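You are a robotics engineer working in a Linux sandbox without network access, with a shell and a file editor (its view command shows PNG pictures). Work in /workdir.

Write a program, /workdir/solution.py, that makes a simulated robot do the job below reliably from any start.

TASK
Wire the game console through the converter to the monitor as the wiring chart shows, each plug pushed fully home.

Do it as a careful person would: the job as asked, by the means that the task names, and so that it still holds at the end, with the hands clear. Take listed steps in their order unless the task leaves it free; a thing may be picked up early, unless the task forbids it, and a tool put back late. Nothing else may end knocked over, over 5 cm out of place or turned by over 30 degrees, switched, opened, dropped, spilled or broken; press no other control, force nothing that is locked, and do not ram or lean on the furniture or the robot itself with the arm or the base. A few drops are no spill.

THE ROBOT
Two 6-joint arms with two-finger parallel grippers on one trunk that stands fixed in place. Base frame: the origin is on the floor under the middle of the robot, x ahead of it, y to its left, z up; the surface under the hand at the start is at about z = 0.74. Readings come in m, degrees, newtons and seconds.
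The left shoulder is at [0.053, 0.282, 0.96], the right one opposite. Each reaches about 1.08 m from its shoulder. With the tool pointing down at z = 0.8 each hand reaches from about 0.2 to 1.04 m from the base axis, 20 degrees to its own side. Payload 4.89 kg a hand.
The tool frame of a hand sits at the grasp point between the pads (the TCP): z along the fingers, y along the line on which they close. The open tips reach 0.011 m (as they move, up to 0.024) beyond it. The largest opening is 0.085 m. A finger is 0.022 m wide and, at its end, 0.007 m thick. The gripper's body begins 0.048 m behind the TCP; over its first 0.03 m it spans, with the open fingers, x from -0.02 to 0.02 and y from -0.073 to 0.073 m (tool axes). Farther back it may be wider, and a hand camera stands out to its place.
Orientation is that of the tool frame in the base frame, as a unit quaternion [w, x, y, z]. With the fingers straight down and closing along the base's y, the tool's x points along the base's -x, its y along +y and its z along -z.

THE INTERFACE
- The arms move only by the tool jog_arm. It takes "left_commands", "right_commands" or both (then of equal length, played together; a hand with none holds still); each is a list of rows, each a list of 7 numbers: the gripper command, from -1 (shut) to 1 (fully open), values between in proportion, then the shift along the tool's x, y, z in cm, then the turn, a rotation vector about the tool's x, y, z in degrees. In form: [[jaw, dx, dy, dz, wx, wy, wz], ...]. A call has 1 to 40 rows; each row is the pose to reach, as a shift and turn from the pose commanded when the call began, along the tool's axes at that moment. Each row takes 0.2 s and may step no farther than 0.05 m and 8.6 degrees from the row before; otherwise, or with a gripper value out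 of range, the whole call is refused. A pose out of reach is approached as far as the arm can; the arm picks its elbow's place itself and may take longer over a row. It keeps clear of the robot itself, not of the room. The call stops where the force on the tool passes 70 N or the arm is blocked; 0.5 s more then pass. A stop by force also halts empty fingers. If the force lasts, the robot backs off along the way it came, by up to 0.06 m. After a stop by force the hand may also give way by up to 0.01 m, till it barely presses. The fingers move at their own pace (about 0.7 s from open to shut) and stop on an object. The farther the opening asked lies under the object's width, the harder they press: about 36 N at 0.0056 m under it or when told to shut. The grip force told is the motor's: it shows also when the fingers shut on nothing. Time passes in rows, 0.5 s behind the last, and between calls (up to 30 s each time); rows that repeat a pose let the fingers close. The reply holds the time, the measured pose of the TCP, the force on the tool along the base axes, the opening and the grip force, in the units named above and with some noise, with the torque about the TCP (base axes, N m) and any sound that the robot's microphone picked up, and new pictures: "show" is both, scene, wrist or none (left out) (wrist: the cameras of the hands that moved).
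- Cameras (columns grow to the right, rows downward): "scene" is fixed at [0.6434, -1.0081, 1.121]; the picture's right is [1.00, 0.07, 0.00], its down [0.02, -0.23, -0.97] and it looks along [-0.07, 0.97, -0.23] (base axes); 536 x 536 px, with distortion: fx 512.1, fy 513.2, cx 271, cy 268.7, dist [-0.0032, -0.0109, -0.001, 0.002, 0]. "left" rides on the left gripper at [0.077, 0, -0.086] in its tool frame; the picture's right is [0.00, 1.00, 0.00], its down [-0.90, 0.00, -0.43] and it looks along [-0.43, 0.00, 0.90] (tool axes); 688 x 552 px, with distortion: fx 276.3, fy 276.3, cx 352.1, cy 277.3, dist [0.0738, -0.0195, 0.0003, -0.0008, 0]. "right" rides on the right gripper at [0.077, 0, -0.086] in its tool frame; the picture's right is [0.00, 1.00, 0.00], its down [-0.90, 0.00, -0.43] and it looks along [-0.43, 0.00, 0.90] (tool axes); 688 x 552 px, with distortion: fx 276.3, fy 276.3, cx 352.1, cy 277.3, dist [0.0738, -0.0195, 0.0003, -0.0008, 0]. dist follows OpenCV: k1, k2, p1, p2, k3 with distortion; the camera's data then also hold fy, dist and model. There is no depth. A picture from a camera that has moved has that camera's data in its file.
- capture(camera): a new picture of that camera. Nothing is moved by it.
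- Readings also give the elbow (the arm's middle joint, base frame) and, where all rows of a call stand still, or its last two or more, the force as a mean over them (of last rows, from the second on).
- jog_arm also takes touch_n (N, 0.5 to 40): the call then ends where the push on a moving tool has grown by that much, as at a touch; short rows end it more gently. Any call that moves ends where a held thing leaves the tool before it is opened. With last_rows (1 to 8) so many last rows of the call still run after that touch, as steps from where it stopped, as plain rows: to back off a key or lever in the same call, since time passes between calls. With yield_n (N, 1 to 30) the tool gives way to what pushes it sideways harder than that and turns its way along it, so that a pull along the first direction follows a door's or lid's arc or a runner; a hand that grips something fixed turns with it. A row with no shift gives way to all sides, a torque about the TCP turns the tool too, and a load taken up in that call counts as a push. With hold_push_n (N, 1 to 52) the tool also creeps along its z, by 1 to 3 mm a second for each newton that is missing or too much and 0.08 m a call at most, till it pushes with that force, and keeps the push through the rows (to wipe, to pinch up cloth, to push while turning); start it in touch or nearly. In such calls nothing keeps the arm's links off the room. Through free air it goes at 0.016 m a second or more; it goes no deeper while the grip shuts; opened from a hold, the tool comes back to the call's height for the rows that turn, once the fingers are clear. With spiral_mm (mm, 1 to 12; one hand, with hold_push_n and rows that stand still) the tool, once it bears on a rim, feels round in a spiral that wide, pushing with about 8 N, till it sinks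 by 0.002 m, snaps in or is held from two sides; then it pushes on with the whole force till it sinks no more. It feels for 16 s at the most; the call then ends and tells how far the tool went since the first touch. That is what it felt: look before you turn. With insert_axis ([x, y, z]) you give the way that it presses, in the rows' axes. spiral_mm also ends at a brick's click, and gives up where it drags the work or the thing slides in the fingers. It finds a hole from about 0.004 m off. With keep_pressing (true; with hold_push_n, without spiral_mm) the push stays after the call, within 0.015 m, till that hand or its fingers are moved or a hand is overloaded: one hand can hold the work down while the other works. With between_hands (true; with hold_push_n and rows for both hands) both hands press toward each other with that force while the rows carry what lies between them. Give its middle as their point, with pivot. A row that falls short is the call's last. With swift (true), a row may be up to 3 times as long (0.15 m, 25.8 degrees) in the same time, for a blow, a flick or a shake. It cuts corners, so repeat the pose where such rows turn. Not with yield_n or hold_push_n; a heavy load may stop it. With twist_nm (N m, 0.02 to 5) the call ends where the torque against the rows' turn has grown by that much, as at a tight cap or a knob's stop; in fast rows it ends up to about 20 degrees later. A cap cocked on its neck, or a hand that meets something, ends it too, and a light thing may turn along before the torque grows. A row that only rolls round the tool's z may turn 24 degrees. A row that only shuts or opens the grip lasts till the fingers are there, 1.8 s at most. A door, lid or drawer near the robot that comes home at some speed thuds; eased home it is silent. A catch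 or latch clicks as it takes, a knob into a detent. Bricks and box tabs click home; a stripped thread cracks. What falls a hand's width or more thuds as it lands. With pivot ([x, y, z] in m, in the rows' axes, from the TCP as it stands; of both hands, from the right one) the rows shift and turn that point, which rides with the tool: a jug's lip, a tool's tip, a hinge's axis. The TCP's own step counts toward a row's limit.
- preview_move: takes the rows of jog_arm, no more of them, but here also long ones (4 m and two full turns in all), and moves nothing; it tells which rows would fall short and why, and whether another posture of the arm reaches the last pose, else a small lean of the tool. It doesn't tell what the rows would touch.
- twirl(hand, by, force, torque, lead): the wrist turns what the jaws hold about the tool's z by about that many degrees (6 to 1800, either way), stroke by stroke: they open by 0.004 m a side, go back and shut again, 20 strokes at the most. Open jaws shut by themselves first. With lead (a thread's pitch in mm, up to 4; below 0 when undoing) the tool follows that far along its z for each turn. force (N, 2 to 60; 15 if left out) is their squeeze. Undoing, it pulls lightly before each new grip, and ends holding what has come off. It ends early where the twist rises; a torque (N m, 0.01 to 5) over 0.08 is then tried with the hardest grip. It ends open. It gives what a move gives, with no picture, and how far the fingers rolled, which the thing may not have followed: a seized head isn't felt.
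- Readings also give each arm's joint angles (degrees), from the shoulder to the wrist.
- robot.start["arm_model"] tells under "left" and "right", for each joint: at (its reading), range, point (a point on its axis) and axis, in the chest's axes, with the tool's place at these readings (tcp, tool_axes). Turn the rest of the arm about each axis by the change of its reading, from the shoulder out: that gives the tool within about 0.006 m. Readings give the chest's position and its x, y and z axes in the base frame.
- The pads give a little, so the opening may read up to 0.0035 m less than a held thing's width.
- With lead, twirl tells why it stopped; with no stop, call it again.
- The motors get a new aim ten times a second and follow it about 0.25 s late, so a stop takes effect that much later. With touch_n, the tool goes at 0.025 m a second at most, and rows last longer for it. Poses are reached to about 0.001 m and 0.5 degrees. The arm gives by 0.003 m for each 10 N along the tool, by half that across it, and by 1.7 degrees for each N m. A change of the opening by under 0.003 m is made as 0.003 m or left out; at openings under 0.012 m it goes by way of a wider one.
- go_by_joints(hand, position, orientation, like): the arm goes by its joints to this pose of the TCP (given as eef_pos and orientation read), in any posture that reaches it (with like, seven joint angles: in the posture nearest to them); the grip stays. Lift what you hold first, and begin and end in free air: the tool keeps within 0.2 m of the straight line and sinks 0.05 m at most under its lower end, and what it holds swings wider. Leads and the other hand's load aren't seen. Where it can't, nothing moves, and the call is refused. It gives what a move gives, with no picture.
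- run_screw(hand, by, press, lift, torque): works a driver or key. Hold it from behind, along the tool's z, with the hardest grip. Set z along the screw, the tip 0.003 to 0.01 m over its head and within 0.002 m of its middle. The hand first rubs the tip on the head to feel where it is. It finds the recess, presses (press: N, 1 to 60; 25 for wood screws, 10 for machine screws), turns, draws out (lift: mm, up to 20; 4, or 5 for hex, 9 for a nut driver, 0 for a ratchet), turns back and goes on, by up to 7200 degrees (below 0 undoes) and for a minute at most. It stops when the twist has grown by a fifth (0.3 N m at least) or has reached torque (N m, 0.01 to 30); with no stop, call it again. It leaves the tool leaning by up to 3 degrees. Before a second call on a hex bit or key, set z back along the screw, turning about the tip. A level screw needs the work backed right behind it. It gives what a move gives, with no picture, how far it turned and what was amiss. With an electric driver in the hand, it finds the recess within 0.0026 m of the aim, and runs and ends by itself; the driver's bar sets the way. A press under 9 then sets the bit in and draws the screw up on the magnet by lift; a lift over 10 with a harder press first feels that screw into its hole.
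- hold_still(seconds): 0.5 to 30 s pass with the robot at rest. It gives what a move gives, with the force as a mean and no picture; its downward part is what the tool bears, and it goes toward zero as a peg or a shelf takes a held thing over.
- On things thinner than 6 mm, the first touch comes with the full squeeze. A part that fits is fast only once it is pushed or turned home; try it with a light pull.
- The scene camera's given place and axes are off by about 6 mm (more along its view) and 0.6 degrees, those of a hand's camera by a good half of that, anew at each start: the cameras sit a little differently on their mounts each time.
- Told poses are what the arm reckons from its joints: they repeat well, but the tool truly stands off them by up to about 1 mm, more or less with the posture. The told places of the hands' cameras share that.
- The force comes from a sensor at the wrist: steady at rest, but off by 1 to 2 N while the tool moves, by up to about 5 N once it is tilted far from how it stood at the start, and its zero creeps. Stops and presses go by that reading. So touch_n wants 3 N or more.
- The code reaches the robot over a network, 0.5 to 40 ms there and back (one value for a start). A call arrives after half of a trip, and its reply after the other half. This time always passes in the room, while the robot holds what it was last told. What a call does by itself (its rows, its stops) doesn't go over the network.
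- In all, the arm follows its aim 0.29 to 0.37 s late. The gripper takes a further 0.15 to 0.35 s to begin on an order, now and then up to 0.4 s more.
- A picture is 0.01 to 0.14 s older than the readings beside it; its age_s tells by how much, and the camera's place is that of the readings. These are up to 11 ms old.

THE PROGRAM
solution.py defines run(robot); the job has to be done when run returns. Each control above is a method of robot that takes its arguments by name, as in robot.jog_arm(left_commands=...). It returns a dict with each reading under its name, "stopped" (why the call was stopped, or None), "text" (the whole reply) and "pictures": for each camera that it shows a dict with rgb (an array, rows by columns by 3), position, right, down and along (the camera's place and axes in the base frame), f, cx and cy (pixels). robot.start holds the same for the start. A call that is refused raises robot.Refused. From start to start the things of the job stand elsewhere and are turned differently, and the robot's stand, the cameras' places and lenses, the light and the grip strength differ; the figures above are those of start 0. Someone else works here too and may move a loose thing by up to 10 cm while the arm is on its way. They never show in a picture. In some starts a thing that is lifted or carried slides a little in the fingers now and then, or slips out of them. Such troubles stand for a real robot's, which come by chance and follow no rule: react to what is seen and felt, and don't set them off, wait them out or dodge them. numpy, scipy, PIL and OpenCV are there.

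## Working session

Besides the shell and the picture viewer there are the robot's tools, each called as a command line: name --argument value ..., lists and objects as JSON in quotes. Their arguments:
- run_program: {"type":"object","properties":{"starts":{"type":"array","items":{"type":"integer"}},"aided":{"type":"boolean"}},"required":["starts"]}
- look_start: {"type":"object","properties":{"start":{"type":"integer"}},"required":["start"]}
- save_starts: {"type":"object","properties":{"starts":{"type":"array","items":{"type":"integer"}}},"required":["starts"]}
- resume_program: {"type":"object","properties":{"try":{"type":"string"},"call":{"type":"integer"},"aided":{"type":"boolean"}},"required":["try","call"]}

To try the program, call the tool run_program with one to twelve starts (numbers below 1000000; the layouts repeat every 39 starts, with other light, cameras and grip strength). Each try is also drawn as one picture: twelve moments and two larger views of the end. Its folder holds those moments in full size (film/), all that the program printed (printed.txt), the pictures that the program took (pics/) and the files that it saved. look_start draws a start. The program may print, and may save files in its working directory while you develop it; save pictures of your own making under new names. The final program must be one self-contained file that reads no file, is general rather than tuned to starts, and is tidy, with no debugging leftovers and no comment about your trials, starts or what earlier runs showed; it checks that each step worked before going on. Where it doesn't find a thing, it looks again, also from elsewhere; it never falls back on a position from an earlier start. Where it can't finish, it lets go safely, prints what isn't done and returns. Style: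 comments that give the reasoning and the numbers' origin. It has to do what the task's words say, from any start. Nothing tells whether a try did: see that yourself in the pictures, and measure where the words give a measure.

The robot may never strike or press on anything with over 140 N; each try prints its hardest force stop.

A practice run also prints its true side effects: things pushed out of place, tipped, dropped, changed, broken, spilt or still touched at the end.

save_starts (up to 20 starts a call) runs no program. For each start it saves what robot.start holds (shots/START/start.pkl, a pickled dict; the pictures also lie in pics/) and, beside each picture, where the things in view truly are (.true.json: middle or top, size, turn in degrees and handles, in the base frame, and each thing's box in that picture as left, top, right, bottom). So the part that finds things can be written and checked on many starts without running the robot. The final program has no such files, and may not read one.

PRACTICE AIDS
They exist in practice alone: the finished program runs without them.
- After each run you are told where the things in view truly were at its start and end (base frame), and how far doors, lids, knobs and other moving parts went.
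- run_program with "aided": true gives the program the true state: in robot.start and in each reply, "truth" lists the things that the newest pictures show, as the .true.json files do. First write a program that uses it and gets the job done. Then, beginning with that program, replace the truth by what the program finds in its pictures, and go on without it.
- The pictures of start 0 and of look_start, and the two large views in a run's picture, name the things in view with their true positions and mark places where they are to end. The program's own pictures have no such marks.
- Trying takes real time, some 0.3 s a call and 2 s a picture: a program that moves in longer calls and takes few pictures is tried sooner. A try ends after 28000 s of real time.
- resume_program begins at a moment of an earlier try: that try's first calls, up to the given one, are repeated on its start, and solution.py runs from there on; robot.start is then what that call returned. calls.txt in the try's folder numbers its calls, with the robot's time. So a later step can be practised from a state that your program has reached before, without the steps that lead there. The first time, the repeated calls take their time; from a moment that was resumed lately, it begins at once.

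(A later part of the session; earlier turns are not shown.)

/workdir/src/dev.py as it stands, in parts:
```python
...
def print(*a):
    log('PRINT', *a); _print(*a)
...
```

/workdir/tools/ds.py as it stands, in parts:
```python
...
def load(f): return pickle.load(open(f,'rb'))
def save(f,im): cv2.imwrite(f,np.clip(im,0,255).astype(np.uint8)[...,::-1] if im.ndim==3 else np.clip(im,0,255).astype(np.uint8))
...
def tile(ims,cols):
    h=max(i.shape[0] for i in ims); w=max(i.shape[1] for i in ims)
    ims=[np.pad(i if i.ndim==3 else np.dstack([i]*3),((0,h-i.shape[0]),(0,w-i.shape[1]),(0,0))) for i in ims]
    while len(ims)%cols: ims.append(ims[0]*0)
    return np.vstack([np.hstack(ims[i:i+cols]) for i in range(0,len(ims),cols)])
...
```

```bash
cd /workdir; cat src/p5_job.py
```

```text
# -------------------------------------------------------------------- the job

GRIP_BACK = 15.0      # the pads' middle lies this far behind a plug's front: 4 mm stay free
TIP_GAP = 1.5         # between the fingertips and the bench in a grasp
TRAVEL_HEIGHT = 110   # of the TCP: the fingertips pass over the devices and all cords


class Setback(Exception):
    """A step did not work; the hand is empty and the step can be tried afresh."""


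@dataclass(frozen=True)
class Port:
    """A socket that the chart wants a plug in."""
    model: Model
    socket: Socket

    def __str__(self):
        return f'{self.model.name} {self.socket.label}'


PORTS = {colour: [Port(model, next(s for s in model.sockets if s.label == label)) for model, label in ends]
         for colour, ends in CHART.items()}


@dataclass(frozen=True)
class Hold:
    """How a plug sits in the hand: the tool's lean with the plug level, and the
    plug's front in the tool frame."""
    kind: Kind
    lean: float
    front: np.ndarray

    @classmethod
    def planned(cls, kind, lean):
        reach, sin, cos = tip_reach(kind.width), np.sin(np.radians(lean)), np.cos(np.radians(lean))
        above = TIP_GAP + reach * cos + 11 * abs(sin) - kind.height / 2
        return cls(kind, lean, np.array([GRIP_BACK + reach * sin, 0, -above]) @ Pose(UP, 0, lean).axes)

    def pose(self, front, heading):
        """The tool's pose that puts the plug's front at a place."""
        pose = Pose(front, heading, self.lean)
        return replace(pose, place=front - pose.axes @ self.front)

    def front_at(self, pose):
        return pose.place + pose.axes @ self.front

    def parts_at(self, pose, pitch=0.0):
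        axes = turn('ZYX', [pose.heading, self.lean - pose.lean - pitch, pose.roll])
        grip = np.array([GRIP_BACK, 0, 0])
        pivot = self.front_at(pose) - turn('ZY', [pose.heading, self.lean - pose.lean]) @ grip
        return [pivot + (part + grip) @ axes.T for part in self.kind.parts()]


class Wiring:
    def __init__(self, robot):
        self.robot = robot
        self.arms = [Arm(robot, 'right'), Arm(robot, 'left')]
        self.arm = None        # the one at work; the other is parked
        self.devices = {}
        self.loose = []        # plugs seen lying on the bench
        self.seated = set()    # ports that hold their plug

    # -- getting about

    def room(self, pose, opening):
        """The least distance between the hand and a device."""
        points = pose.place + hand_points(round(opening)) @ pose.axes.T
        return min((device.distance(points).min() for device in self.devices.values()), default=np.inf)

    def reaches(self, arm, pose):
        """Whether an arm gets to a pose with its wrist and forearm (60 mm in
        radius) clear of the devices."""
        joints = arm.joint_places(pose)
        if joints is None:
            return False
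        spots = np.vstack([joints[4:], (2 * joints[4] + joints[3]) / 3])
        return all(device.distance(spots).min() > 65 for device in self.devices.values())

    def unwrapped(self, arm, pose):
        middle = arm.straight_heading(pose.place)
        return replace(pose, heading=middle + wrap(pose.heading - middle))

    def park(self, arm):
        """Draw a hand back over its own shoulder, swung 45 degrees outward."""
        heading = bearing(arm.first_pose.place - arm.base) + 45 * np.sign(arm.base[1])
        parked = Pose(at_height(arm.base + 320 * ahead(heading), TABLE + 400), heading)
        arm.move(arm.pose.at_least(TRAVEL_HEIGHT), arm.pose.at_least(280), parked, opening=FULL_OPENING)

    def use(self, arm):
        if arm is not self.arm:
            self.park(next(other for other in self.arms if other is not arm))
            self.arm = arm

    def travel(self, pose, opening=None, height=TRAVEL_HEIGHT):
        """Go up, over and down to a pose, as low as the devices allow."""
        arm = self.arm
        for level in (height, height + 50, height + 100, 290):
            start, end = arm.pose.at_least(level), pose.at_least(level)
            if all(self.room(start.towards(end, share), max(arm.opening, opening or 0)) > 10
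                   for share in np.linspace(0, 1, 15)):
                break
        if start.place[2] > arm.pose.place[2] + 1 and opening is not None:
            arm.move(start)   # the fingers change their opening only once they are up
        done = arm.move(start, end, pose, opening=opening)
        if done and np.linalg.norm(arm.pose.place - pose.place) > 4:
            done = arm.move(pose)
        return done and np.linalg.norm(arm.pose.place - pose.place) < 4 and arm.pose.angle_to(pose) < 3

    def look_from(self, pose):
        """A picture with open fingers from a pose, or from as near it as an arm gets."""
        for pull in (0, 50, 100):
            for arm in sorted(self.arms, key=lambda a: a is not self.arm):
                outward = at_height(pose.place - arm.base, 0)
                shift = np.sign(550 - np.linalg.norm(outward)) * pull * outward / np.linalg.norm(outward)
                near = self.unwrapped(arm, replace(pose, place=pose.place + shift))
                if self.reaches(arm, near) and self.room(near, FULL_OPENING) > 15:
                    self.use(arm)
                    self.travel(near, FULL_OPENING, TRAVEL_HEIGHT if len(self.devices) == len(MODELS) else 270)
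                    return arm.look()
        return None

    # -- looking

    def taken(self):
        return {model: [port.socket for port in self.seated if port.model is model] for model in MODELS}

    def find_devices(self):
        """Look over the bench until each device's front has been seen whole. The
        hands start above the work, so the search starts between them."""
        middle = at_height(sum(arm.first_pose.place for arm in self.arms) / 2, TABLE + 270)
        for swing, aside, back in ((20, 0, 60), (20, -150, 60), (20, 150, 60), (-20, 0, 60), (60, 0, 60),
                                   (20, 0, -60), (-20, -150, 0), (60, 150, 0), (20, 0, 160)):
            missing = [model for model in MODELS if model not in self.devices]
            if not missing:
                break
            pose = Pose(middle, swing, 25)
            if self.devices:   # the devices stand in a row, some 220 mm apart
                known = next(iter(self.devices.values()))
                along = 220 * (MODELS.index(missing[0]) - MODELS.index(known.model))
                pose = Pose(known.point(along, 270, -150), known.heading + swing - 20, 25)
            view = self.look_from(pose.moved(-back, aside / 2 if self.devices else aside))
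            if view is None:
                continue
            facing = self.arm.pose.heading
            found = search_devices(view, missing, view.place + 300 * ahead(facing), 420,
                                   facing + np.arange(-54, 55, 2), self.taken())
            for device in sorted(found.values(), key=lambda d: -d.score):
                inside = device.point(np.arange(-70, 71, 10), 30, 10)
                if (device.score > 0.86 and device.shown > 0.85
                        and all(other.distance(inside).min() > 0 for other in self.devices.values())):
                    self.devices[device.model] = device
        return len(self.devices) == len(MODELS)

    def seated_plug(self, port):
        device = self.devices[port.model]
        return Plug(port.socket.kind, device.mouth(port.socket), device.heading)

    def hidden(self, view):
        """Where devices and the plugs in them stand in a picture."""
        parts = [part for device in self.devices.values() for part in device.parts(2)]
        plugs = view.cover([part for port in self.seated for part in self.seated_plug(port).parts()])
        return (view.cover(parts) | cv2.dilate(plugs, disc(3))) > 0

    def row_frame(self):
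        """A stand-in device that spans the row, to give places along it and before it."""
        left, right = (self.devices[model].origin for model in (CONSOLE, MONITOR))
        heading = bearing(right - left) + 90
        middle = (left + right) / 2
        depth = (self.devices[CONVERTER].origin - middle) @ ahead(heading)
        return Device(CONVERTER, middle + depth * ahead(heading), heading)

    def note_plugs(self, view, colours=COLOURS):
        """Replace what is known of loose plugs by what a picture shows."""
        hidden = self.hidden(view)
        sure = (view.clear & ~hidden).astype(np.float32)
        row = self.row_frame()
        seen = [plug for plug in find_plugs(view, hidden, colours) if np.linalg.norm(plug.front - row.origin) < 520]
        kept = [plug for plug in self.loose
                if plug.kind.colour not in colours or sample(sure, view.project(plug.parts()[0])).mean() < 0.9]
        self.loose = []
        for plug in sorted(seen + kept, key=lambda p: -p.score):
            if all(p.kind.colour != plug.kind.colour or np.linalg.norm(p.middle - plug.middle) > 0.9 * p.kind.width
                   for p in self.loose):
                self.loose.append(plug)
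        return seen

    def candidates(self, kind):
        """The loose plugs of a kind: the clearest ones, as many as are still needed."""
        needed = sum(port.socket.kind is kind and port not in self.seated for port in PORTS[kind.colour])
        return [plug for plug in self.loose if plug.kind is kind][:needed], needed

    def survey(self, kinds):
        """Look over the bench before the row until the plugs of these kinds are clear."""
        row = self.row_frame()
        for along, out, height, swing in ((0, 190, 270, 0), (-170, 150, 210, 0), (170, 150, 210, 0),
                                          (-120, 300, 230, -20), (120, 300, 230, 20),
                                          (-280, 120, 230, 50), (280, 120, 230, -50)):
            if all(len(plugs) == needed and all(p.score > 0.66 for p in plugs)
                   for plugs, needed in map(self.candidates, kinds)):
                return
            view = self.look_from(Pose(row.point(along, height, -out), row.heading + swing, 10))
            if view is not None:
                self.note_plugs(view)

    # -- taking a plug

    def choose_plug(self, port):
        """Of two like plugs, the one that keeps the lead from crossing itself:
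        the plug on the left, seen from the cord, goes to the left socket."""
        kind = port.socket.kind
        self.survey([kind])
        plugs, _ = self.candidates(kind)
        if not plugs:
            raise Setback(f'no loose {kind.name} plug in sight')
        if len(plugs) == 2:
            pointing = bearing(ahead(plugs[0].heading) + ahead(plugs[1].heading))
            plugs.sort(key=lambda plug: -plug.front @ ahead(pointing + 90))
            return plugs[PORTS[kind.colour].index(port)]
        return plugs[0]

    def plan(self, plug, port):
        """An arm and a hold with which it reaches both the plug and the socket."""
        device = self.devices[port.model]
        for lean in (0, 10, 20, 30):
            for arm in sorted(self.arms, key=lambda a: a is not self.arm):
                hold = Hold.planned(plug.kind, lean)
                grasp = self.unwrapped(arm, hold.pose(plug.front, plug.heading))
                home = self.unwrapped(arm, hold.pose(device.mouth(port.socket), device.heading))
                if all(self.reaches(arm, pose) for pose in (grasp, grasp.moved(up=60), home.moved(8))):
                    return arm, hold
        raise Setback(f'no arm reaches both the plug and {port}')

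    def inspect(self, plug, hold):
        """Look closely at a plug from above and behind, with the fingers set to take
        it, until it lies where the hand expects it."""
        for _ in range(3):
            grasp = self.unwrapped(self.arm, hold.pose(plug.front, plug.heading))
            opening = plug.kind.width + 10
            above = [replace(grasp, lean=0).moved(forward, 0, up)
                     for up in (65, 90, 130) for forward in (35, 10, -15)]
            pose = next((p for p in above if self.room(p, opening) > 8 and self.reaches(self.arm, p)), None)
            if pose is None or not self.travel(pose, opening):
                raise Setback('cannot get above the plug')
            view = self.arm.look()
            seen = [p for p in self.note_plugs(view) if p.kind is plug.kind]
            nearest = min(seen, key=lambda p: np.linalg.norm(p.middle - plug.middle), default=None)
            if nearest is None or np.linalg.norm(nearest.middle - plug.middle) > 120:
                raise Setback('the plug is no longer there')
            steady = np.linalg.norm(nearest.middle - plug.middle) < 20 and abs(wrap(nearest.heading - plug.heading)) < 20
            plug = nearest
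            if steady:
                break
        return plug, view

    def landing(self, plug, view, hold):
        """Where the fingers can come down without catching a cord, as (forward,
        left, opening) in the plug's frame. If they cannot do so round the plug,
        they land on a free spot before or behind it and sweep their way to it."""
        kind = plug.kind
        forward, left = np.meshgrid(np.arange(-110.0, 91), np.arange(-60.0, 61))
        own = cv2.dilate(view.cover(plug.parts()), disc(4)) > 0
        leads = sum(view.colours[c] * (~own if c == kind.colour else 1) for c in COLOURS) * ~self.hidden(view)
        leads = cv2.morphologyEx(leads.astype(np.float32), cv2.MORPH_OPEN, disc(1))
        ground = plug.point(forward, left) + (3 - kind.height / 2) * UP
        clutter = view.resample(leads, ground) > 0.5
        unseen = view.resample(view.clear.astype(np.float32), ground) < 0.5

        def count(mask, x0, x1, middle, inner, outer):
            return mask[(forward >= x0) & (forward <= x1) & (abs(left - middle) >= inner) & (abs(left - middle) <= outer)].sum()

        grip = -GRIP_BACK
        covered = count(clutter, grip, kind.tip, 0, 0, kind.width / 2) > 6
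        for opening in (kind.width + 10, kind.width + 6):
            if not covered and count(clutter, grip - 13, grip + 13, 0, 0, opening / 2 + 8) <= 6:
                return grip, 0.0, opening
        grasp = self.unwrapped(self.arm, hold.pose(plug.front, plug.heading))
        options = []
        for x in np.arange(kind.tip + 15, kind.tip + 46, 5):
            for y in np.arange(-15, 16, 3):
                options.append((count(clutter, x - 13, x + 13, y, 0, 9.5) + 0.1 * count(unseen, x - 13, x + 13, y, 0, 9.5)
                                + 0.2 * (x - kind.tip) + 0.5 * abs(y), x, y, 0.0))
        for x in np.arange(-kind.length - 20, -kind.length - 41, -5):
            cord = view.resample(view.colours[kind.colour], ground)[:, abs(forward[0] - x) <= 11].mean(1) * (abs(left[:, 0]) < 15)
            y = cord @ left[:, 0] / (cord.sum() + 1e-6)
            others = clutter & (view.resample(view.colours[kind.colour], ground) < 0.3)
            options.append((count(clutter, x - 13, x + 13, y, 4.5, 14) + count(others, x - 13, x + 13, y, 0, 4.5)
                            + 15 + 0.2 * (-x - kind.length) + 100 * covered, x, y, 10.0))
        for _, x, y, opening in sorted(options):
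            spot = grasp.moved(x - grip, y)
            if self.room(spot, kind.width + 10) > 3 and self.reaches(self.arm, spot):
                return x, y, opening
        return grip, 0.0, kind.width + 6

    def pick(self, plug, hold):
        """Grip a plug where it lies."""
        arm, kind = self.arm, plug.kind
        plug, view = self.inspect(plug, hold)
        forward, left, opening = self.landing(plug, view, hold)
        grasp = self.unwrapped(arm, hold.pose(plug.front, plug.heading))
        spot = grasp.moved(forward + GRIP_BACK, left)
        if min(self.room(grasp, max(opening, kind.width + 6)), self.room(spot, opening)) < 1:
            raise Setback('the plug lies too near a device')
        arm.move(spot.moved(up=45), spot.moved(up=16), step=25, opening=opening)
        if not arm.move(spot, step=4, touch_n=8):
            arm.move(arm.pose.moved(up=40))
            raise Setback('something is under the fingers')
        if opening < kind.width:
            arm.grip(kind.width + 8)
            arm.move(grasp.moved(forward + GRIP_BACK), grasp, step=8)
        self.loose.remove(plug)
        arm.grip(0)
        if abs(arm.opening - kind.width) > 1.5:
            arm.grip(kind.width + 10)
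            arm.move(arm.pose.moved(up=40))
            raise Setback('the fingers did not close on the plug')
        # The pads centre the plug; along its length and in height it stays where it lay.
        front = (plug.front - arm.pose.place) @ arm.pose.axes
        return replace(hold, front=front * [1, 0, 1])

    # -- plugging it in

    def held_offset(self, view, hold):
        """How well the held plug matches its expected outline, and by how much it
        seems to sit further ahead in the fingers."""
        signs = evidence(view, hold.kind.colour, np.zeros(view.shape, bool))
        parts = hold.parts_at(self.arm.pose)
        score, shift = match_outline(view, signs, parts, 14)
        middle = parts[0].mean(0)
        along = turn('ZY', [self.arm.pose.heading, hold.lean - self.arm.pose.lean])[:, 0]
        per_mm = view.project(middle + along) - view.project(middle)
        return score, shift @ per_mm / (per_mm @ per_mm)

    def insert(self, hold, port):
        arm, kind = self.arm, hold.kind
        device = self.devices[port.model]
        home = self.unwrapped(arm, hold.pose(device.mouth(port.socket), device.heading))
        watch = replace(home, lean=max(home.lean, 12)).moved(-kind.tip - 22, 0, 45)
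        self.travel(watch, height=80)
        view = arm.look()
        self.held_offset(view, hold)
        seen = fit_device(view, device, self.taken()[port.model])
        if seen.score > 0.7:
            device = self.devices[port.model] = seen
        home = self.unwrapped(arm, hold.pose(device.mouth(port.socket), device.heading))
        ready = home.moved(-kind.tip - 7)
        arm.move(ready.moved(-4, 0, 8), ready, step=20)
        arm.settle(ready)
        return self.push(hold, home)

    def push(self, hold, home):
        arm = self.arm
        arm.move(home.moved(8), step=1.5, touch_n=22)
        short = (home.place - arm.pose.place) @ ahead(home.heading)
        snapped = 'snap' in str(arm.reply.get('heard'))
        if not snapped:
            arm.move(home.moved(-hold.kind.tip - 4), step=5)
            arm.settle(home.moved(-hold.kind.tip - 4))
            arm.jog([[arm.jaw, 0, 0, 0, 0, 0, 0]] * 5, hold_push_n=26, spiral_mm=5,
                    insert_axis=(ahead(home.heading) @ arm.pose.axes).tolist())
            snapped = 'snap' in str(arm.reply.get('heard'))
        return snapped

    def let_go(self, kind):
        """Ease off the push, so that the hand does not spring forward, and lift away."""
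        arm = self.arm
        load = -arm.force @ ahead(arm.pose.heading)
        if load > 6:
            arm.move(arm.pose.moved(-0.15 * (load - 3)))
        arm.grip(kind.width + 10)
        arm.move(arm.pose.moved(-3, 0, 30), step=15)

    def connect(self, port):
        plug = self.choose_plug(port)
        arm, hold = self.plan(plug, port)
        self.use(arm)
        if arm.mount is None:
            self.look_from(Pose(at_height(plug.front, TABLE + 200), self.row_frame().heading))
        hold = self.pick(plug, hold)
        done = self.insert(hold, port)
        if not done:
            arm.move(arm.pose.moved(-25), arm.pose.moved(-70), arm.pose.moved(-70, 0, -32), step=10)
        self.let_go(hold.kind)
        if not done:
            raise Setback('the plug did not go in')
        self.seated.add(port)

    def work(self):
        if not self.find_devices():
            return
        self.survey(KINDS)
        for colour, end in ORDER:
            port = PORTS[colour][end]
            for _ in range(3):
                try:
                    self.connect(port)
                    break
                except Setback as setback:
                    print(f'{port}: {setback}')
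        self.look_from(Pose(self.row_frame().point(0, 270, -190), self.row_frame().heading, 20))


ORDER = [('black', 0), ('black', 1), ('red', 0), ('red', 1), ('blue', 1), ('blue', 0), ('green', 0), ('green', 1)]


def run(robot):
    Wiring(robot).work()
```

```bash
cd /workdir; cat src/dev.py; cat tools/ds.py
```

```text
# ---- development hooks (not part of the final program)
import pickle as _pk, sys as _sys, traceback as _tb
_LOG = open('log.txt', 'w'); _V = []; _N = [0]; _T = [0]
_print = print
def log(*a):
    _print(f'[{_N[0]} t{_T[0]:.0f}]', *a, file=_LOG, flush=True)
def print(*a):
    log('PRINT', *a); _print(*a)
def _r(x, n=1): return np.round(np.asarray(x, float), n).tolist()
def _f(x):
    if isinstance(x, Pose): return f'P{_r(x.place)} h{x.heading:.1f} l{x.lean:.1f}'
    if isinstance(x, Plug): return f'<{x.kind.name} {_r(x.front[:2])} h{x.heading:.0f} s{x.score:.2f}>'
    if isinstance(x, Device): return f'<{x.model.name} {_r(x.origin[:2])} h{x.heading:.1f} s{x.score:.2f} v{x.shown:.2f}>'
    if isinstance(x, Hold): return f'H({x.kind.name} l{x.lean} {_r(x.front)})'
    if isinstance(x, View): return f'view{getattr(x, "n", "")}'
    if isinstance(x, Arm): return x.side
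    if isinstance(x, (Kind, Model)): return x.name
    if isinstance(x, Socket): return x.label
    if isinstance(x, Wiring): return ''
    if isinstance(x, dict): return ' '.join(_f(v) for v in x.values())
    if isinstance(x, (list, tuple, set)): return '(' + ' '.join(_f(v) for v in x) + ')'
    if isinstance(x, np.ndarray): return str(_r(x)) if x.size < 7 else 'arr'
    if isinstance(x, (float, np.floating)): return f'{x:.2f}'
    return str(x)
def _wrap(owner, name, args=True):
    g = globals()
    f = g.get(name) if owner is None else getattr(owner, name, None)
    if f is None: return
    def w(*a, **k):
        r = f(*a, **k); log(name, _f(a) if args else '', '->', _f(r)); return r
    if owner is None: g[name] = w
    else: setattr(owner, name, w)
for _n in 'choose_plug plan inspect landing pick held_offset insert push note_plugs plug_gap carry check_seated set_down pull_clear aim'.split(): _wrap(Wiring, _n)
_wrap(None, 'search_devices', False); _wrap(None, 'fit_device', False)
_jog = Arm.jog
def _jog2(self, rows, **o):
    _jog(self, rows, **o); r = self.reply; _N[0] += 1; _T[0] = r['t']
    f = self.force @ turn('z', self.pose.heading)
    log('  jog', self.side[0], len(rows), {k: (_r(v, 2) if not isinstance(v, str) else v) for k, v in o.items()} or '', _f(self.pose), 'F', _r(f), 'w', _r(self.opening), (r['stopped'] or '')[:130],
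        {k: v for k, v in r.items() if not k.startswith(('left', 'right', 'chest')) and k not in ('t', 'text', 'stopped', 'pictures', 'truth')} or '')
    if 'spiral_mm' in o: log(r['text'].split('chest axes')[-1].split('\n', 1)[-1])
Arm.jog = _jog2
_look = Arm.look
_JOB = [None]
def _look2(self):
    v = _look(self); v.n = len(_V); pic = self.reply['pictures'][self.side]; J = _JOB[0]
    cv2.imwrite(f'v{v.n:03d}.png', pic['rgb'][..., ::-1])
    _V.append(dict(pic={k: x for k, x in pic.items() if k != 'rgb'}, tcp=v.tcp, axes=v.tool_axes, mount=self.mount, w=v.opening, call=_N[0], by=_sys._getframe(1).f_code.co_name,
                   side=self.side, pose=tuple(vars(self.pose).values()), truth=self.reply.get('truth'),
                   devices=[(d.model.name, d.origin, d.heading) for d in J.devices.values()], seated=[str(p) for p in J.seated]))
    _pk.dump(_V, open('views.pkl', 'wb')); log('VIEW', v.n, _V[-1]['by'])
    return v
Arm.look = _look2
_init = Wiring.__init__
def _init2(self, robot):
    _init(self, robot); _JOB[0] = self
Wiring.__init__ = _init2
_run = run
def run(robot):
    try: _run(robot)
    except Exception:
        log(_tb.format_exc()); _print(_tb.format_exc()[-600:])
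    _print('t', _T[0], 'seated', len(_JOB[0].seated))
import sys,glob,pickle,os; sys.path.insert(0,'/workdir')
from sol import *
def load(f): return pickle.load(open(f,'rb'))
def save(f,im): cv2.imwrite(f,np.clip(im,0,255).astype(np.uint8)[...,::-1] if im.ndim==3 else np.clip(im,0,255).astype(np.uint8))
_m={}
def mount(s,n):
    f=f'/workdir/view/mount_{s}_{n}.pkl'
    if not os.path.exists(f):
        g=[load(f'/workdir/shots/{s}/start.pkl')['pictures'][n]]
        if 1<=s<=12: g+=[load(f)['pic'] for f in sorted(glob.glob(f'/workdir/runs/007_start{s}/{n[0].upper()}_*.pkl')) if 'shut' not in f][:2]
        pickle.dump(calibrate_mount(g),open(f,'wb'))
    return load(f)
def oldview(f,s,n):
    d=load(f); return View(d['pic'],d['p']*1000,d['R'],mount(s,n),d.get('w',.085)*1000)
def tile(ims,cols):
    h=max(i.shape[0] for i in ims); w=max(i.shape[1] for i in ims)
    ims=[np.pad(i if i.ndim==3 else np.dstack([i]*3),((0,h-i.shape[0]),(0,w-i.shape[1]),(0,0))) for i in ims]
    while len(ims)%cols: ims.append(ims[0]*0)
    return np.vstack([np.hstack(ims[i:i+cols]) for i in range(0,len(ims),cols)])
def text(im,t,p=(4,14),c=(255,0,255),sc=.5):
    im=np.ascontiguousarray(np.clip(im,0,255).astype(np.uint8)); cv2.putText(im,str(t),p,0,sc,c,1); return im
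```

```bash
cd /workdir; ls runs/008_start0; cut -c1-230 runs/008_start0/log.txt; cut -c1-230 runs/008_start14/log.txt | grep -v "fit_device"
```

```text
calls.txt
film
film.png
log.txt
pics
printed.txt
solution.py
v000.png
v001.png
v002.png
views.pkl
[1 t3]   jog l 12  P[341.7, 571.1, 1139.4] h28.4 l-0.1 F [0.4, -0.5, -0.7] w 85.2  
[2 t6]   jog r 9  P[538.7, 6.4, 1010.3] h20.1 l24.7 F [-0.2, -1.6, 1.3] w 85.2  
[3 t7]   jog r 2 {'show': 'wrist'} P[538.8, 6.3, 1010.3] h20.0 l24.8 F [-0.3, -1.7, 1.2] w 85.2  
[3 t7] VIEW 0 look_from
[3 t7] fit_device  -> <console [520.2, 155.9] h49.4 s0.95 v1.00>
[3 t7] fit_device  -> <console [998.2, 82.0] h44.5 s0.64 v1.00>
[3 t7] fit_device  -> <console [997.6, 82.3] h44.4 s0.63 v1.00>
[3 t7] fit_device  -> <converter [696.5, 23.4] h45.0 s0.94 v1.00>
[3 t7] fit_device  -> <converter [846.3, -110.0] h37.9 s0.62 v1.00>
[3 t7] fit_device  -> <converter [445.7, 184.7] h49.3 s0.66 v0.84>
[3 t7] fit_device  -> <monitor [865.8, -134.5] h38.5 s0.91 v1.00>
[3 t7] fit_device  -> <monitor [539.6, 139.1] h49.4 s0.55 v1.00>
[3 t7] fit_device  -> <monitor [680.1, 39.8] h45.5 s0.47 v1.00>
[3 t7] search_devices  -> <console [520.2, 155.9] h49.4 s0.95 v1.00> <converter [696.5, 23.4] h45.0 s0.94 v1.00> <monitor [865.8, -134.5] h38.5 s0.91 v1.00>
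[4 t14]   jog r 8  P[578.9, -124.7, 1009.8] h49.8 l10.3 F [-0.1, -0.1, 0.4] w 85.2  
[5 t15]   jog r 2 {'show': 'wrist'} P[578.9, -124.8, 1009.8] h49.6 l10.3 F [-0.0, -0.3, 0.7] w 85.2  
[5 t15] VIEW 1 look_from
[5 t15] note_plugs ( view1) -> (<round power [572.2, -89.5] h155 s0.90> <flat power [590.1, -49.2] h155 s0.89> <video [482.1, 22.6] h-80 s0.87> <screen [753.9, -99.2] h122 s0.87> <video [545.7, 33.1] h-80 s0.86> <sound [659.3, -25
[5 t15] choose_plug ( converter SCREEN OUT) -> <screen [717.9, -122.3] h120 s0.74>
[5 t15] plan ( <screen [717.9, -122.3] h120 s0.74> converter SCREEN OUT) -> (right H(screen l0 [-15.0, 0.0, 19.7]))
[6 t21]   jog r 13  P[707.4, -105.0, 830.0] h120.4 l-0.2 F [-0.4, 0.0, 0.6] w 31.2  
[7 t22]   jog r 2 {'show': 'wrist'} P[707.4, -105.0, 830.1] h120.3 l-0.2 F [-0.5, -0.1, 0.3] w 31.2  
[7 t22] VIEW 2 inspect
[7 t22] note_plugs ( view2) -> (<screen [754.0, -98.7] h121 s0.93> <sound [658.1, -257.6] h-73 s0.89> <sound [616.2, -271.1] h-72 s0.83> <round power [571.7, -90.4] h157 s0.82> <screen [716.2, -121.9] h122 s0.79> <screen [392.3, -
[7 t22] inspect ( <screen [717.9, -122.3] h120 s0.74> H(screen l0 [-15.0, 0.0, 19.7])) -> (<screen [716.2, -121.9] h122 s0.79> view2)
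[7 t22] landing ( <screen [716.2, -121.9] h122 s0.79> view2 H(screen l0 [-15.0, 0.0, 19.7])) -> (23.30 0 0.00)
[8 t25]   jog r 4  P[703.7, -102.0, 781.3] h122.0 l0.2 F [-0.8, 0.0, 0.2] w 0.0  
[9 t27]   jog r 6 {'touch_n': 8.0} P[703.5, -101.8, 765.3] h122.0 l0.2 F [-0.3, -0.1, 1.1] w 0.0  
[10 t29]   jog r 1  P[703.4, -101.8, 765.3] h122.0 l-0.0 F [-0.5, 0.4, 0.9] w 28.8  
[11 t31]   jog r 7  P[724.3, -135.0, 765.3] h122.0 l0.2 F [-0.0, -0.2, 0.9] w 28.8  
[11 t31] Traceback (most recent call last):
  File "solution.py", line 1217, in run
    try: _run(robot)
         ~~~~^^^^^^^
  File "solution.py", line 1155, in run
    Wiring(robot).work()
    ~~~~~~~~~~~~~~~~~~^^
  File "solution.py", line 1144, in work
    self.connect(port)
    ~~~~~~~~~~~~^^^^^^
  File "solution.py", line 1127, in connect
    hold = self.pick(plug, hold)
  File "solution.py", line 1187, in w
    r = f(*a, **k); log(name, _f(a) if args else '', '->', _f(r)); return r
  File "solution.py", line 1059, in pick
    self.loose.remove(plug)
    ~~~~~~~~~~~~~~~~~^^^^^^
  File "<string>", line 14, in __eq__
ValueError: The truth value of an array with more than one element is ambiguous. Use a.any() or a.all()

[1 t3]   jog l 11  P[352.2, 549.4, 1139.8] h23.7 l0.2 F [0.0, -0.9, -0.2] w 85.3  
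[2 t6]   jog r 9  P[473.0, -11.6, 1009.8] h19.8 l25.2 F [0.9, 0.2, 1.1] w 85.3  
[3 t7]   jog r 2 {'show': 'wrist'} P[473.0, -11.6, 1009.9] h19.8 l25.2 F [0.8, 0.5, 1.1] w 85.3  
[3 t7] VIEW 0 look_from
[3 t7] search_devices  -> <console [701.6, 241.0] h-3.6 s0.97 v1.00> <converter [711.0, 24.3] h-0.1 s0.96 v1.00> <monitor [700.0, 215.1] h-2.7 s0.56 v1.00>
[4 t14]   jog r 9  P[460.3, -259.8, 1010.6] h-3.4 l24.6 F [0.6, 1.0, 1.1] w 85.3  
[5 t15]   jog r 2 {'show': 'wrist'} P[460.3, -259.7, 1010.5] h-3.4 l24.6 F [0.5, 1.0, 1.0] w 85.3  
[5 t15] VIEW 1 look_from
[5 t15] search_devices  -> <monitor [710.4, -5.4] h-1.0 s0.55 v1.00>
[6 t21]   jog r 7  P[469.5, -110.3, 1009.0] h-3.5 l25.2 F [0.3, 0.8, 1.1] w 85.3  
[7 t22]   jog r 2 {'show': 'wrist'} P[469.5, -110.4, 1009.0] h-3.5 l25.2 F [0.3, 0.8, 0.9] w 85.3  
[7 t22] VIEW 2 look_from
[7 t22] search_devices  -> <monitor [699.6, 215.5] h-2.9 s0.53 v1.00>
[8 t26]   jog r 2  P[469.2, -110.6, 1010.1] h-3.5 l25.2 F [0.2, 0.8, 1.1] w 85.3  
[9 t29]   jog r 9  P[481.3, -146.8, 1010.6] h-43.6 l25.4 F [0.3, 0.6, 1.1] w 85.3  
[10 t30]   jog r 2 {'show': 'wrist'} P[481.4, -146.8, 1010.6] h-43.6 l25.4 F [0.2, 0.6, 1.2] w 85.3  
[10 t30] VIEW 3 look_from
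[10 t30] search_devices  -> <monitor [828.0, -74.5] h-19.1 s0.69 v1.00>
[11 t36]   jog r 14  P[475.9, -224.5, 1009.5] h36.5 l24.9 F [1.3, 0.6, 0.7] w 85.3  
[12 t38]   jog r 2 {'show': 'wrist'} P[475.9, -224.5, 1009.5] h36.5 l24.9 F [1.4, 0.6, 0.9] w 85.3  
[12 t38] VIEW 4 look_from
[12 t38] search_devices  -> <monitor [710.2, -5.1] h-0.7 s0.54 v1.00>
[13 t43]   jog r 9  P[584.1, -192.5, 1009.6] h-3.8 l25.2 F [0.5, 0.6, 1.0] w 85.3  
[14 t44]   jog r 2 {'show': 'wrist'} P[584.1, -192.6, 1009.7] h-3.8 l25.2 F [0.4, 0.6, 1.2] w 85.3  
[14 t44] VIEW 5 look_from
[14 t44] search_devices  -> <monitor [825.4, -74.8] h-18.7 s0.63 v1.00>
[15 t50]   jog r 9  P[472.7, -243.5, 1010.7] h-43.5 l24.9 F [0.2, 0.8, 1.1] w 85.3  
[16 t51]   jog r 2 {'show': 'wrist'} P[472.7, -243.5, 1010.6] h-43.5 l24.9 F [0.2, 0.8, 1.0] w 85.3  
[16 t51] VIEW 6 look_from
[16 t51] search_devices  -> <monitor [826.9, -74.7] h-19.5 s0.73 v0.71>
[17 t57]   jog r 14  P[480.4, -128.0, 1010.7] h36.3 l25.3 F [0.7, 0.7, 1.0] w 85.3  
[18 t58]   jog r 2 {'show': 'wrist'} P[480.3, -128.1, 1010.7] h36.3 l25.3 F [0.6, 0.5, 0.9] w 85.3  
[18 t58] VIEW 7 look_from
[18 t58] search_devices  -> <monitor [710.2, -6.2] h-0.6 s0.55 v1.00>
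[19 t64]   jog r 9  P[364.8, -179.0, 1010.0] h-3.5 l24.6 F [0.9, 0.9, 1.3] w 85.3  
[20 t65]   jog r 2 {'show': 'wrist'} P[364.9, -179.0, 1010.0] h-3.5 l24.6 F [0.7, 0.8, 1.2] w 85.3  
[20 t65] VIEW 8 look_from
[20 t65] search_devices  -> <monitor [709.0, 103.1] h6.4 s0.55 v0.86>
```

```bash
cd /workdir; python -c "
from tools.ds import *
ims=[cv2.imread(f'runs/008_start14/v00{i}.png')[...,::-1] for i in (0,1,3,5)]
save('view/a.png',tile(ims,2))
ims=[cv2.imread(f'runs/008_start0/v00{i}.png')[...,::-1] for i in (0,1,2)]
save('view/b.png',tile(ims,2))
"; cat runs/008_start0/printed.txt | tail -5
```

```text
    ~~~~~~~~~~~~~~~~~^^^^^^
  File "<string>", line 14, in __eq__
ValueError: The truth value of an array with more than one element is ambiguous. Use a.any() or a.all()

t 30.8 seated 0
```

View /workdir/view/a.png

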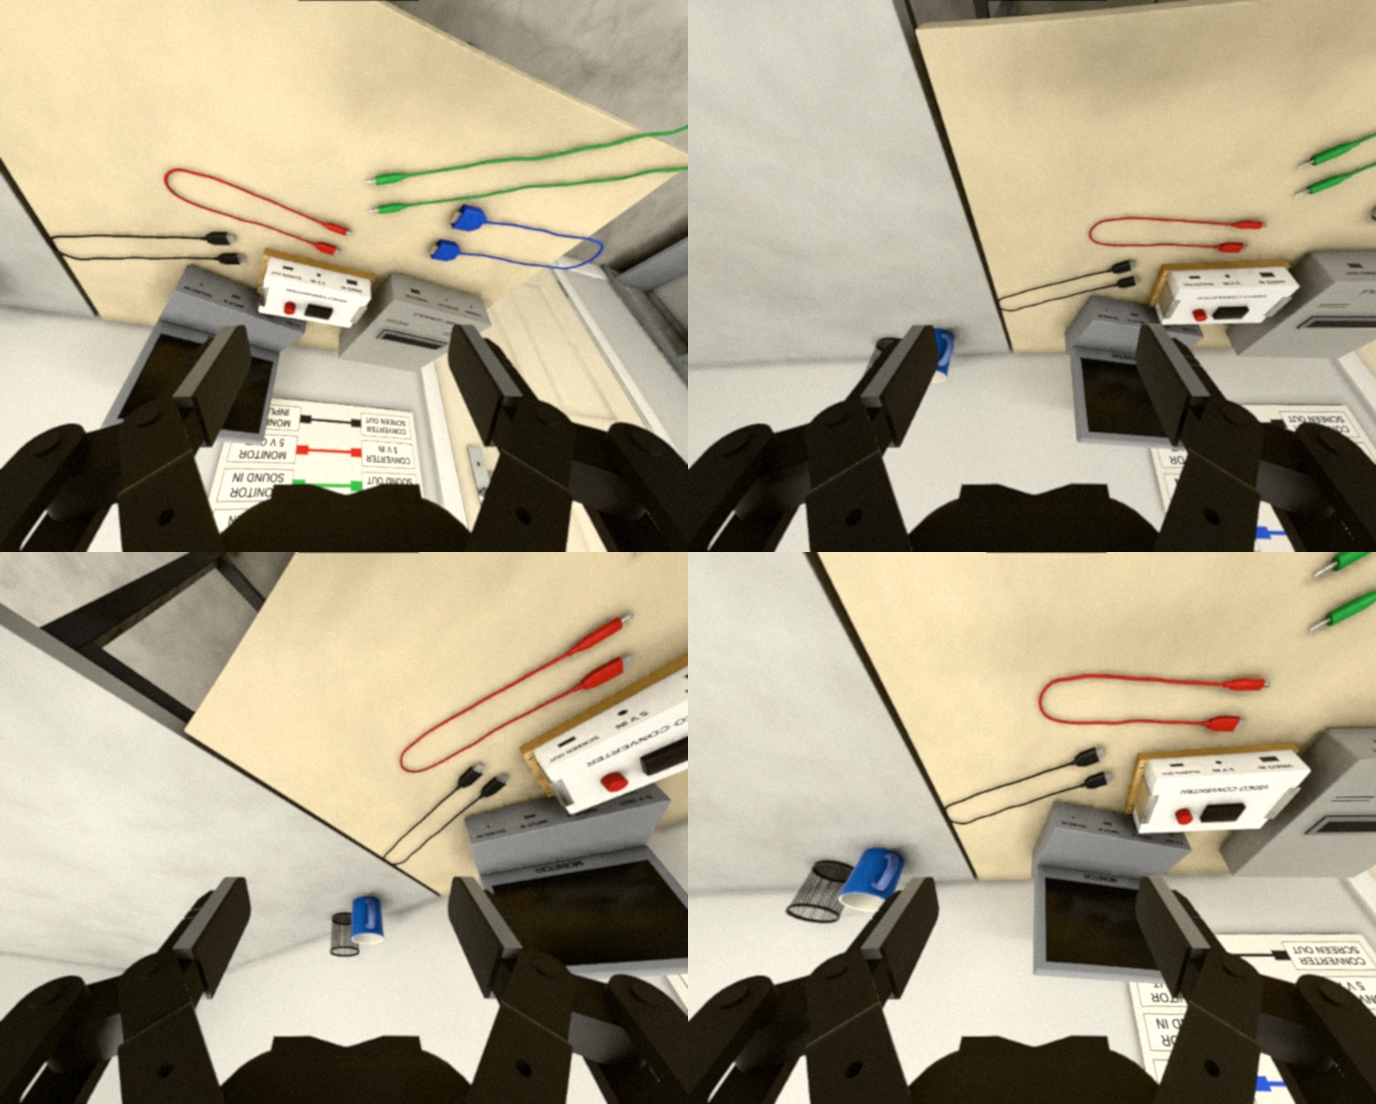

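View /workdir/view/b.png

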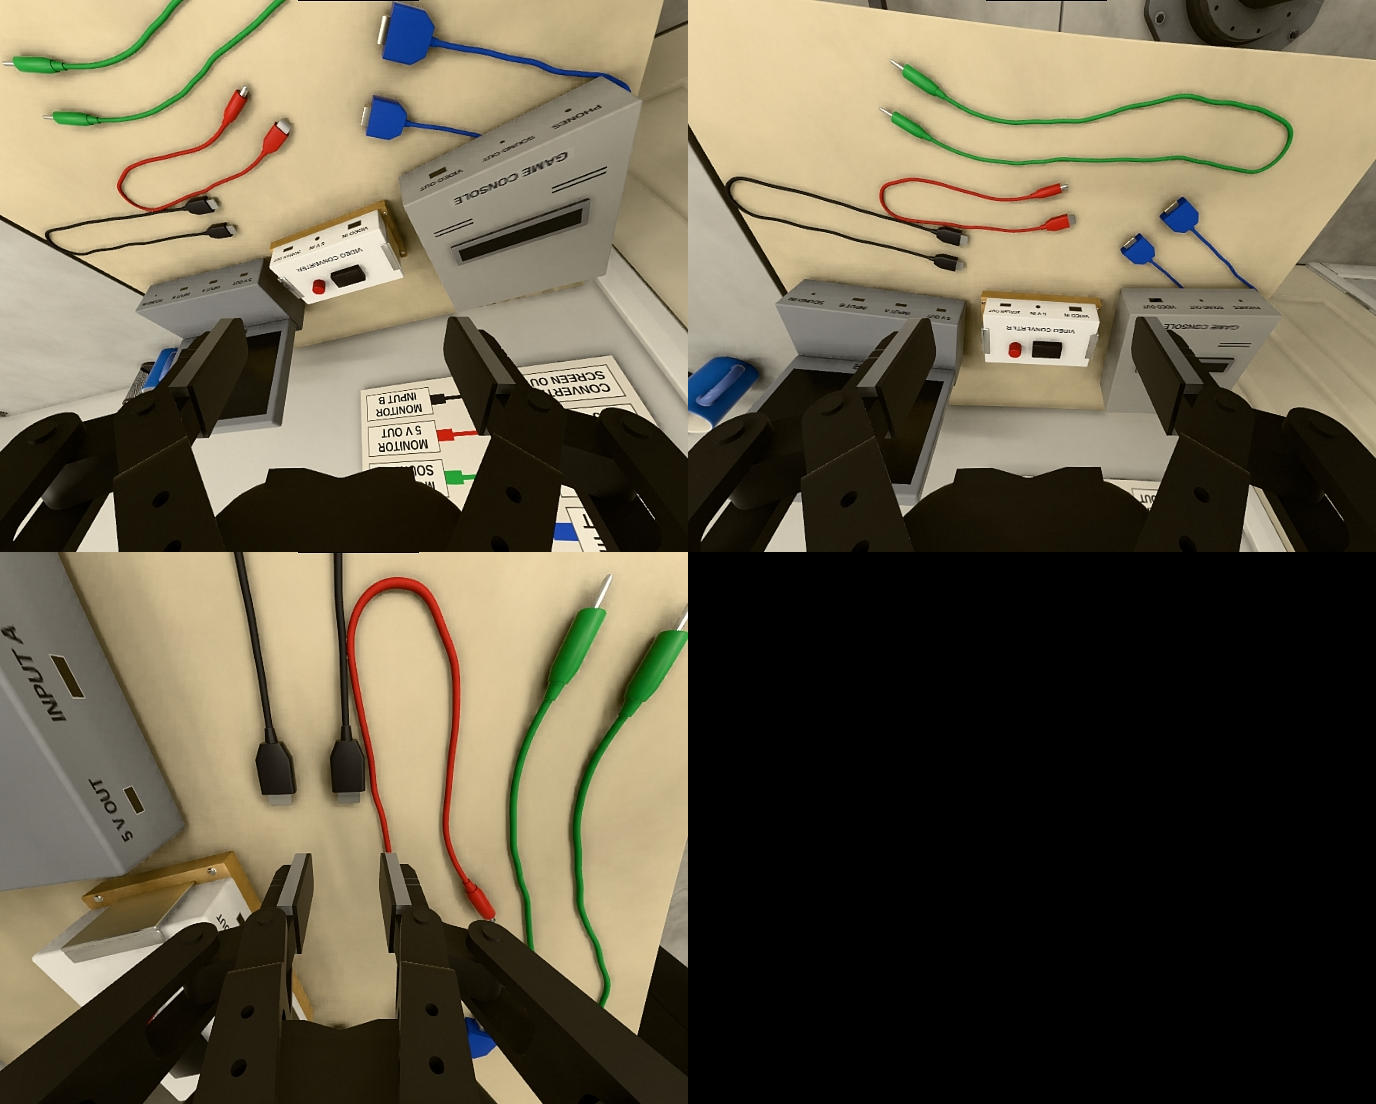

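```bash
cd /workdir; cat tools/t6.py | head -50; python -c "
from tools.ds import *
TR=load('view/TR.pkl')
print(type(TR)); print(TR[14])
"; cat runs/008_start14/printed.txt; ls runs/008_start14/film shots/14 shots/14/*
```

```text
from ds import *
import time
TR=load('view/TR.pkl')
save('view/b.png',tile([drawn_face(m)*255 for m in MODELS],1))
def tru(s,n,k):
    t=[t for t in TR[s] if t['name']==n]
    return (at_height(np.array(t[0]['centre'])*1000,TABLE)-k*ahead(t[0]['yaw']+90),t[0]['yaw']+90) if t else None
for f,s in [('003_start0/a0',0),('003_start0/b0',0),('003_start0/b1',0),('003_start0/b2',0)]+[(f'007_start{s}/{n}',s) for s in (1,2,5,8) for n in('L_over','R_shut')]:
    v=oldview(f'runs/{f}.pkl',s,'right' if '/R_' in f else 'left'); t=time.time()
    h=bearing(-v.tool_axes[:,0]); B=search_devices(v,MODELS,v.place+250*ahead(h),400,np.arange(h-45,h+45,2))
    print(f,round(time.time()-t,1),[(np.round(d.origin[:2],1).tolist(),round(float(d.heading),1),round(float(d.score),2)) for d in B.values()],np.round(tru(s,'game console',125)[0][:2]),tru(s,'game console',125)[1])
<class 'dict'>
[{'name': 'video lead', 'centre': [0.571, 0.33, 0.742], 'corners': [[0.539, 0.418, 0.74], [0.551, 0.214, 0.747], [0.614, 0.22, 0.747], [0.581, 0.426, 0.74]], 'top_z': 0.747, 'box': [331, 216, 464, 268]}, {'name': 'video lead plug', 'centre': [0.553, 0.191, 0.747], 'size': [0.034, 0.015, 0.051], 'yaw': -174.0, 'tilt': 90, 'foot_top_z': [0.74, 0.755], 'box': [298, 220, 331, 244]}, {'name': 'video lead plug', 'centre': [0.617, 0.197, 0.747], 'size': [0.034, 0.015, 0.051], 'yaw': -174.0, 'tilt': 90, 'foot_top_z': [0.74, 0.755], 'box': [306, 257, 336, 280]}, {'name': 'sound lead', 'centre': [0.452, 0.262, 0.739], 'corners': [[0.358, 0.414, 0.712], [0.526, 0.077, 0.745], [0.565, 0.098, 0.745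], [0.384, 0.428, 0.728]], 'top_z': 0.746, 'box': [239, 81, 485, 239]}, {'name': 'sound lead plug', 'centre': [0.538, 0.056, 0.746], 'size': [0.012, 0.012, 0.052], 'yaw': -151.0, 'tilt': 91, 'foot_top_z': [0.737, 0.754], 'box': [215, 212, 244, 231]}, {'name': 'sound lead plug', 'centre': [0.576, 0.077, 0.746], 'size': [0.012, 0.012, 0.052], 'yaw': -151.0, 'tilt': 91, 'foot_top_z': [0.737, 0.754], 'box': [234, 236, 261, 253]}, {'name': 'power lead', 'centre': [0.642, -0.103, 0.742], 'corners': [[0.618, -0.185, 0.742], [0.649, -0.19, 0.742], [0.674, -0.002, 0.745], [0.63, 0.002, 0.746]], 'top_z': 0.746, 'box': [88, 263, 210, 298]}, {'name': 'power lead plug', 'centre': [0.633, 0.024, 0.746], 'size': [0.012, 0.012, 0.048], 'yaw': -6.0, 'tilt': 90, 'foot_top_z': [0.74, 0.752], 'box': [206, 273, 236, 280]}, {'name': 'power lead plug', 'centre': [0.676, 0.019, 0.745], 'size': [0.017, 0.01, 0.047], 'yaw': -6.0, 'tilt': 90, 'foot_top_z': [0.74, 0.75], 'box': [210, 293, 238, 304]}, {'name': 'screen lead', 'centre': [0.782, -0.259, 0.742], 'corners': [[0.719, -0.156, 0.745], [0.801, -0.36, 0.742], [0.836, -0.349, 0.742], [0.76, -0.141, 0.745]], 'top_z': 0.745, 'box': [34, 319, 145, 370]}, {'name': 'screen lead plug', 'centre': [0.712, -0.136, 0.745], 'size': [0.021, 0.011, 0.047], 'yaw': 21.0, 'tilt': 90, 'foot_top_z': [0.74, 0.751], 'box': [128, 307, 154, 323]}, {'name': 'screen lead plug', 'centre': [0.753, -0.121, 0.745], 'size': [0.021, 0.011, 0.047], 'yaw': 21.0, 'tilt': 90, 'foot_top_z': [0.74, 0.751], 'box': [144, 326, 168, 340]}, {'name': 'rig monitor', 'centre': [0.896, -0.099, 0.852], 'size': [0.228, 0.15, 0.225], 'yaw': -109.0, 'tilt': 0, 'foot_top_z': [0.74, 0.965], 'box': [45, 348, 249, 543]}]
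t 65.0 seated 0
shots/14/start.pkl

runs/008_start14/film:
00_0s.png
01_5s.png
02_14s.png
03_21s.png
04_26s.png
05_36s.png
06_36s.png
07_43s.png
08_50s.png
09_57s.png
10_64s.png
11_65s.png

shots/14:
pics
start.pkl

shots/14/pics:
000_left.json
000_left.png
000_left.true.json
000_right.json
000_right.png
000_right.true.json
000_scene.json
000_scene.png
000_scene.true.json
```

look_start --start 14

```text
t: 0.0
left_eef_pos: [0.5015, 0.25, 1.0965]
left_orientation: [0.0, 0.0, 1.0, 0.0]
left_force: [0.0, 0.0, 0.0]
left_wrist_torque: [0.0, 0.0, 0.0]
left_grip_width: 0.0853
left_grasp_force: 0.1
left_joint angles: [4.6, -4.8, 0.0, 101.4, 96.6, 90.0, 4.6]
left_elbow: [0.024, 0.416, 1.384]
right_eef_pos: [0.5579, -0.2317, 1.0425]
right_orientation: [0.0, 0.0, 1.0, 0.0]
right_force: [0.0, 0.0, 0.0]
right_wrist_torque: [0.0, 0.0, 0.0]
right_grip_width: 0.0853
right_grasp_force: 0.0
right_joint angles: [6.1, 4.8, 0.0, 99.8, 104.6, 90.0, 6.1]
right_elbow: [0.095, -0.409, 1.3829]
chest position: [-0.0003, 0.0, 0.9601]
chest axes: [[1.0, 0.0, 0.0], [0.0, 1.0, 0.0], [0.0, 0.0, 1.0]]
pictures: runs/009_start14/pics/000_scene.png, runs/009_start14/pics/000_right.png, runs/009_start14/pics/000_left.png
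```

```bash
cd /workdir; python -c "
from tools.ds import *
ims=[cv2.imread(f'runs/009_start14/pics/000_{n}.png')[...,::-1] for n in ('scene','right','left')]
ims.append(cv2.resize(cv2.imread('runs/008_start14/v003.png')[100:380,400:688,::-1],None,fx=2,fy=2,interpolation=cv2.INTER_CUBIC))
save('view/a.png',tile(ims,2))
"
```

```text
(no output)
```

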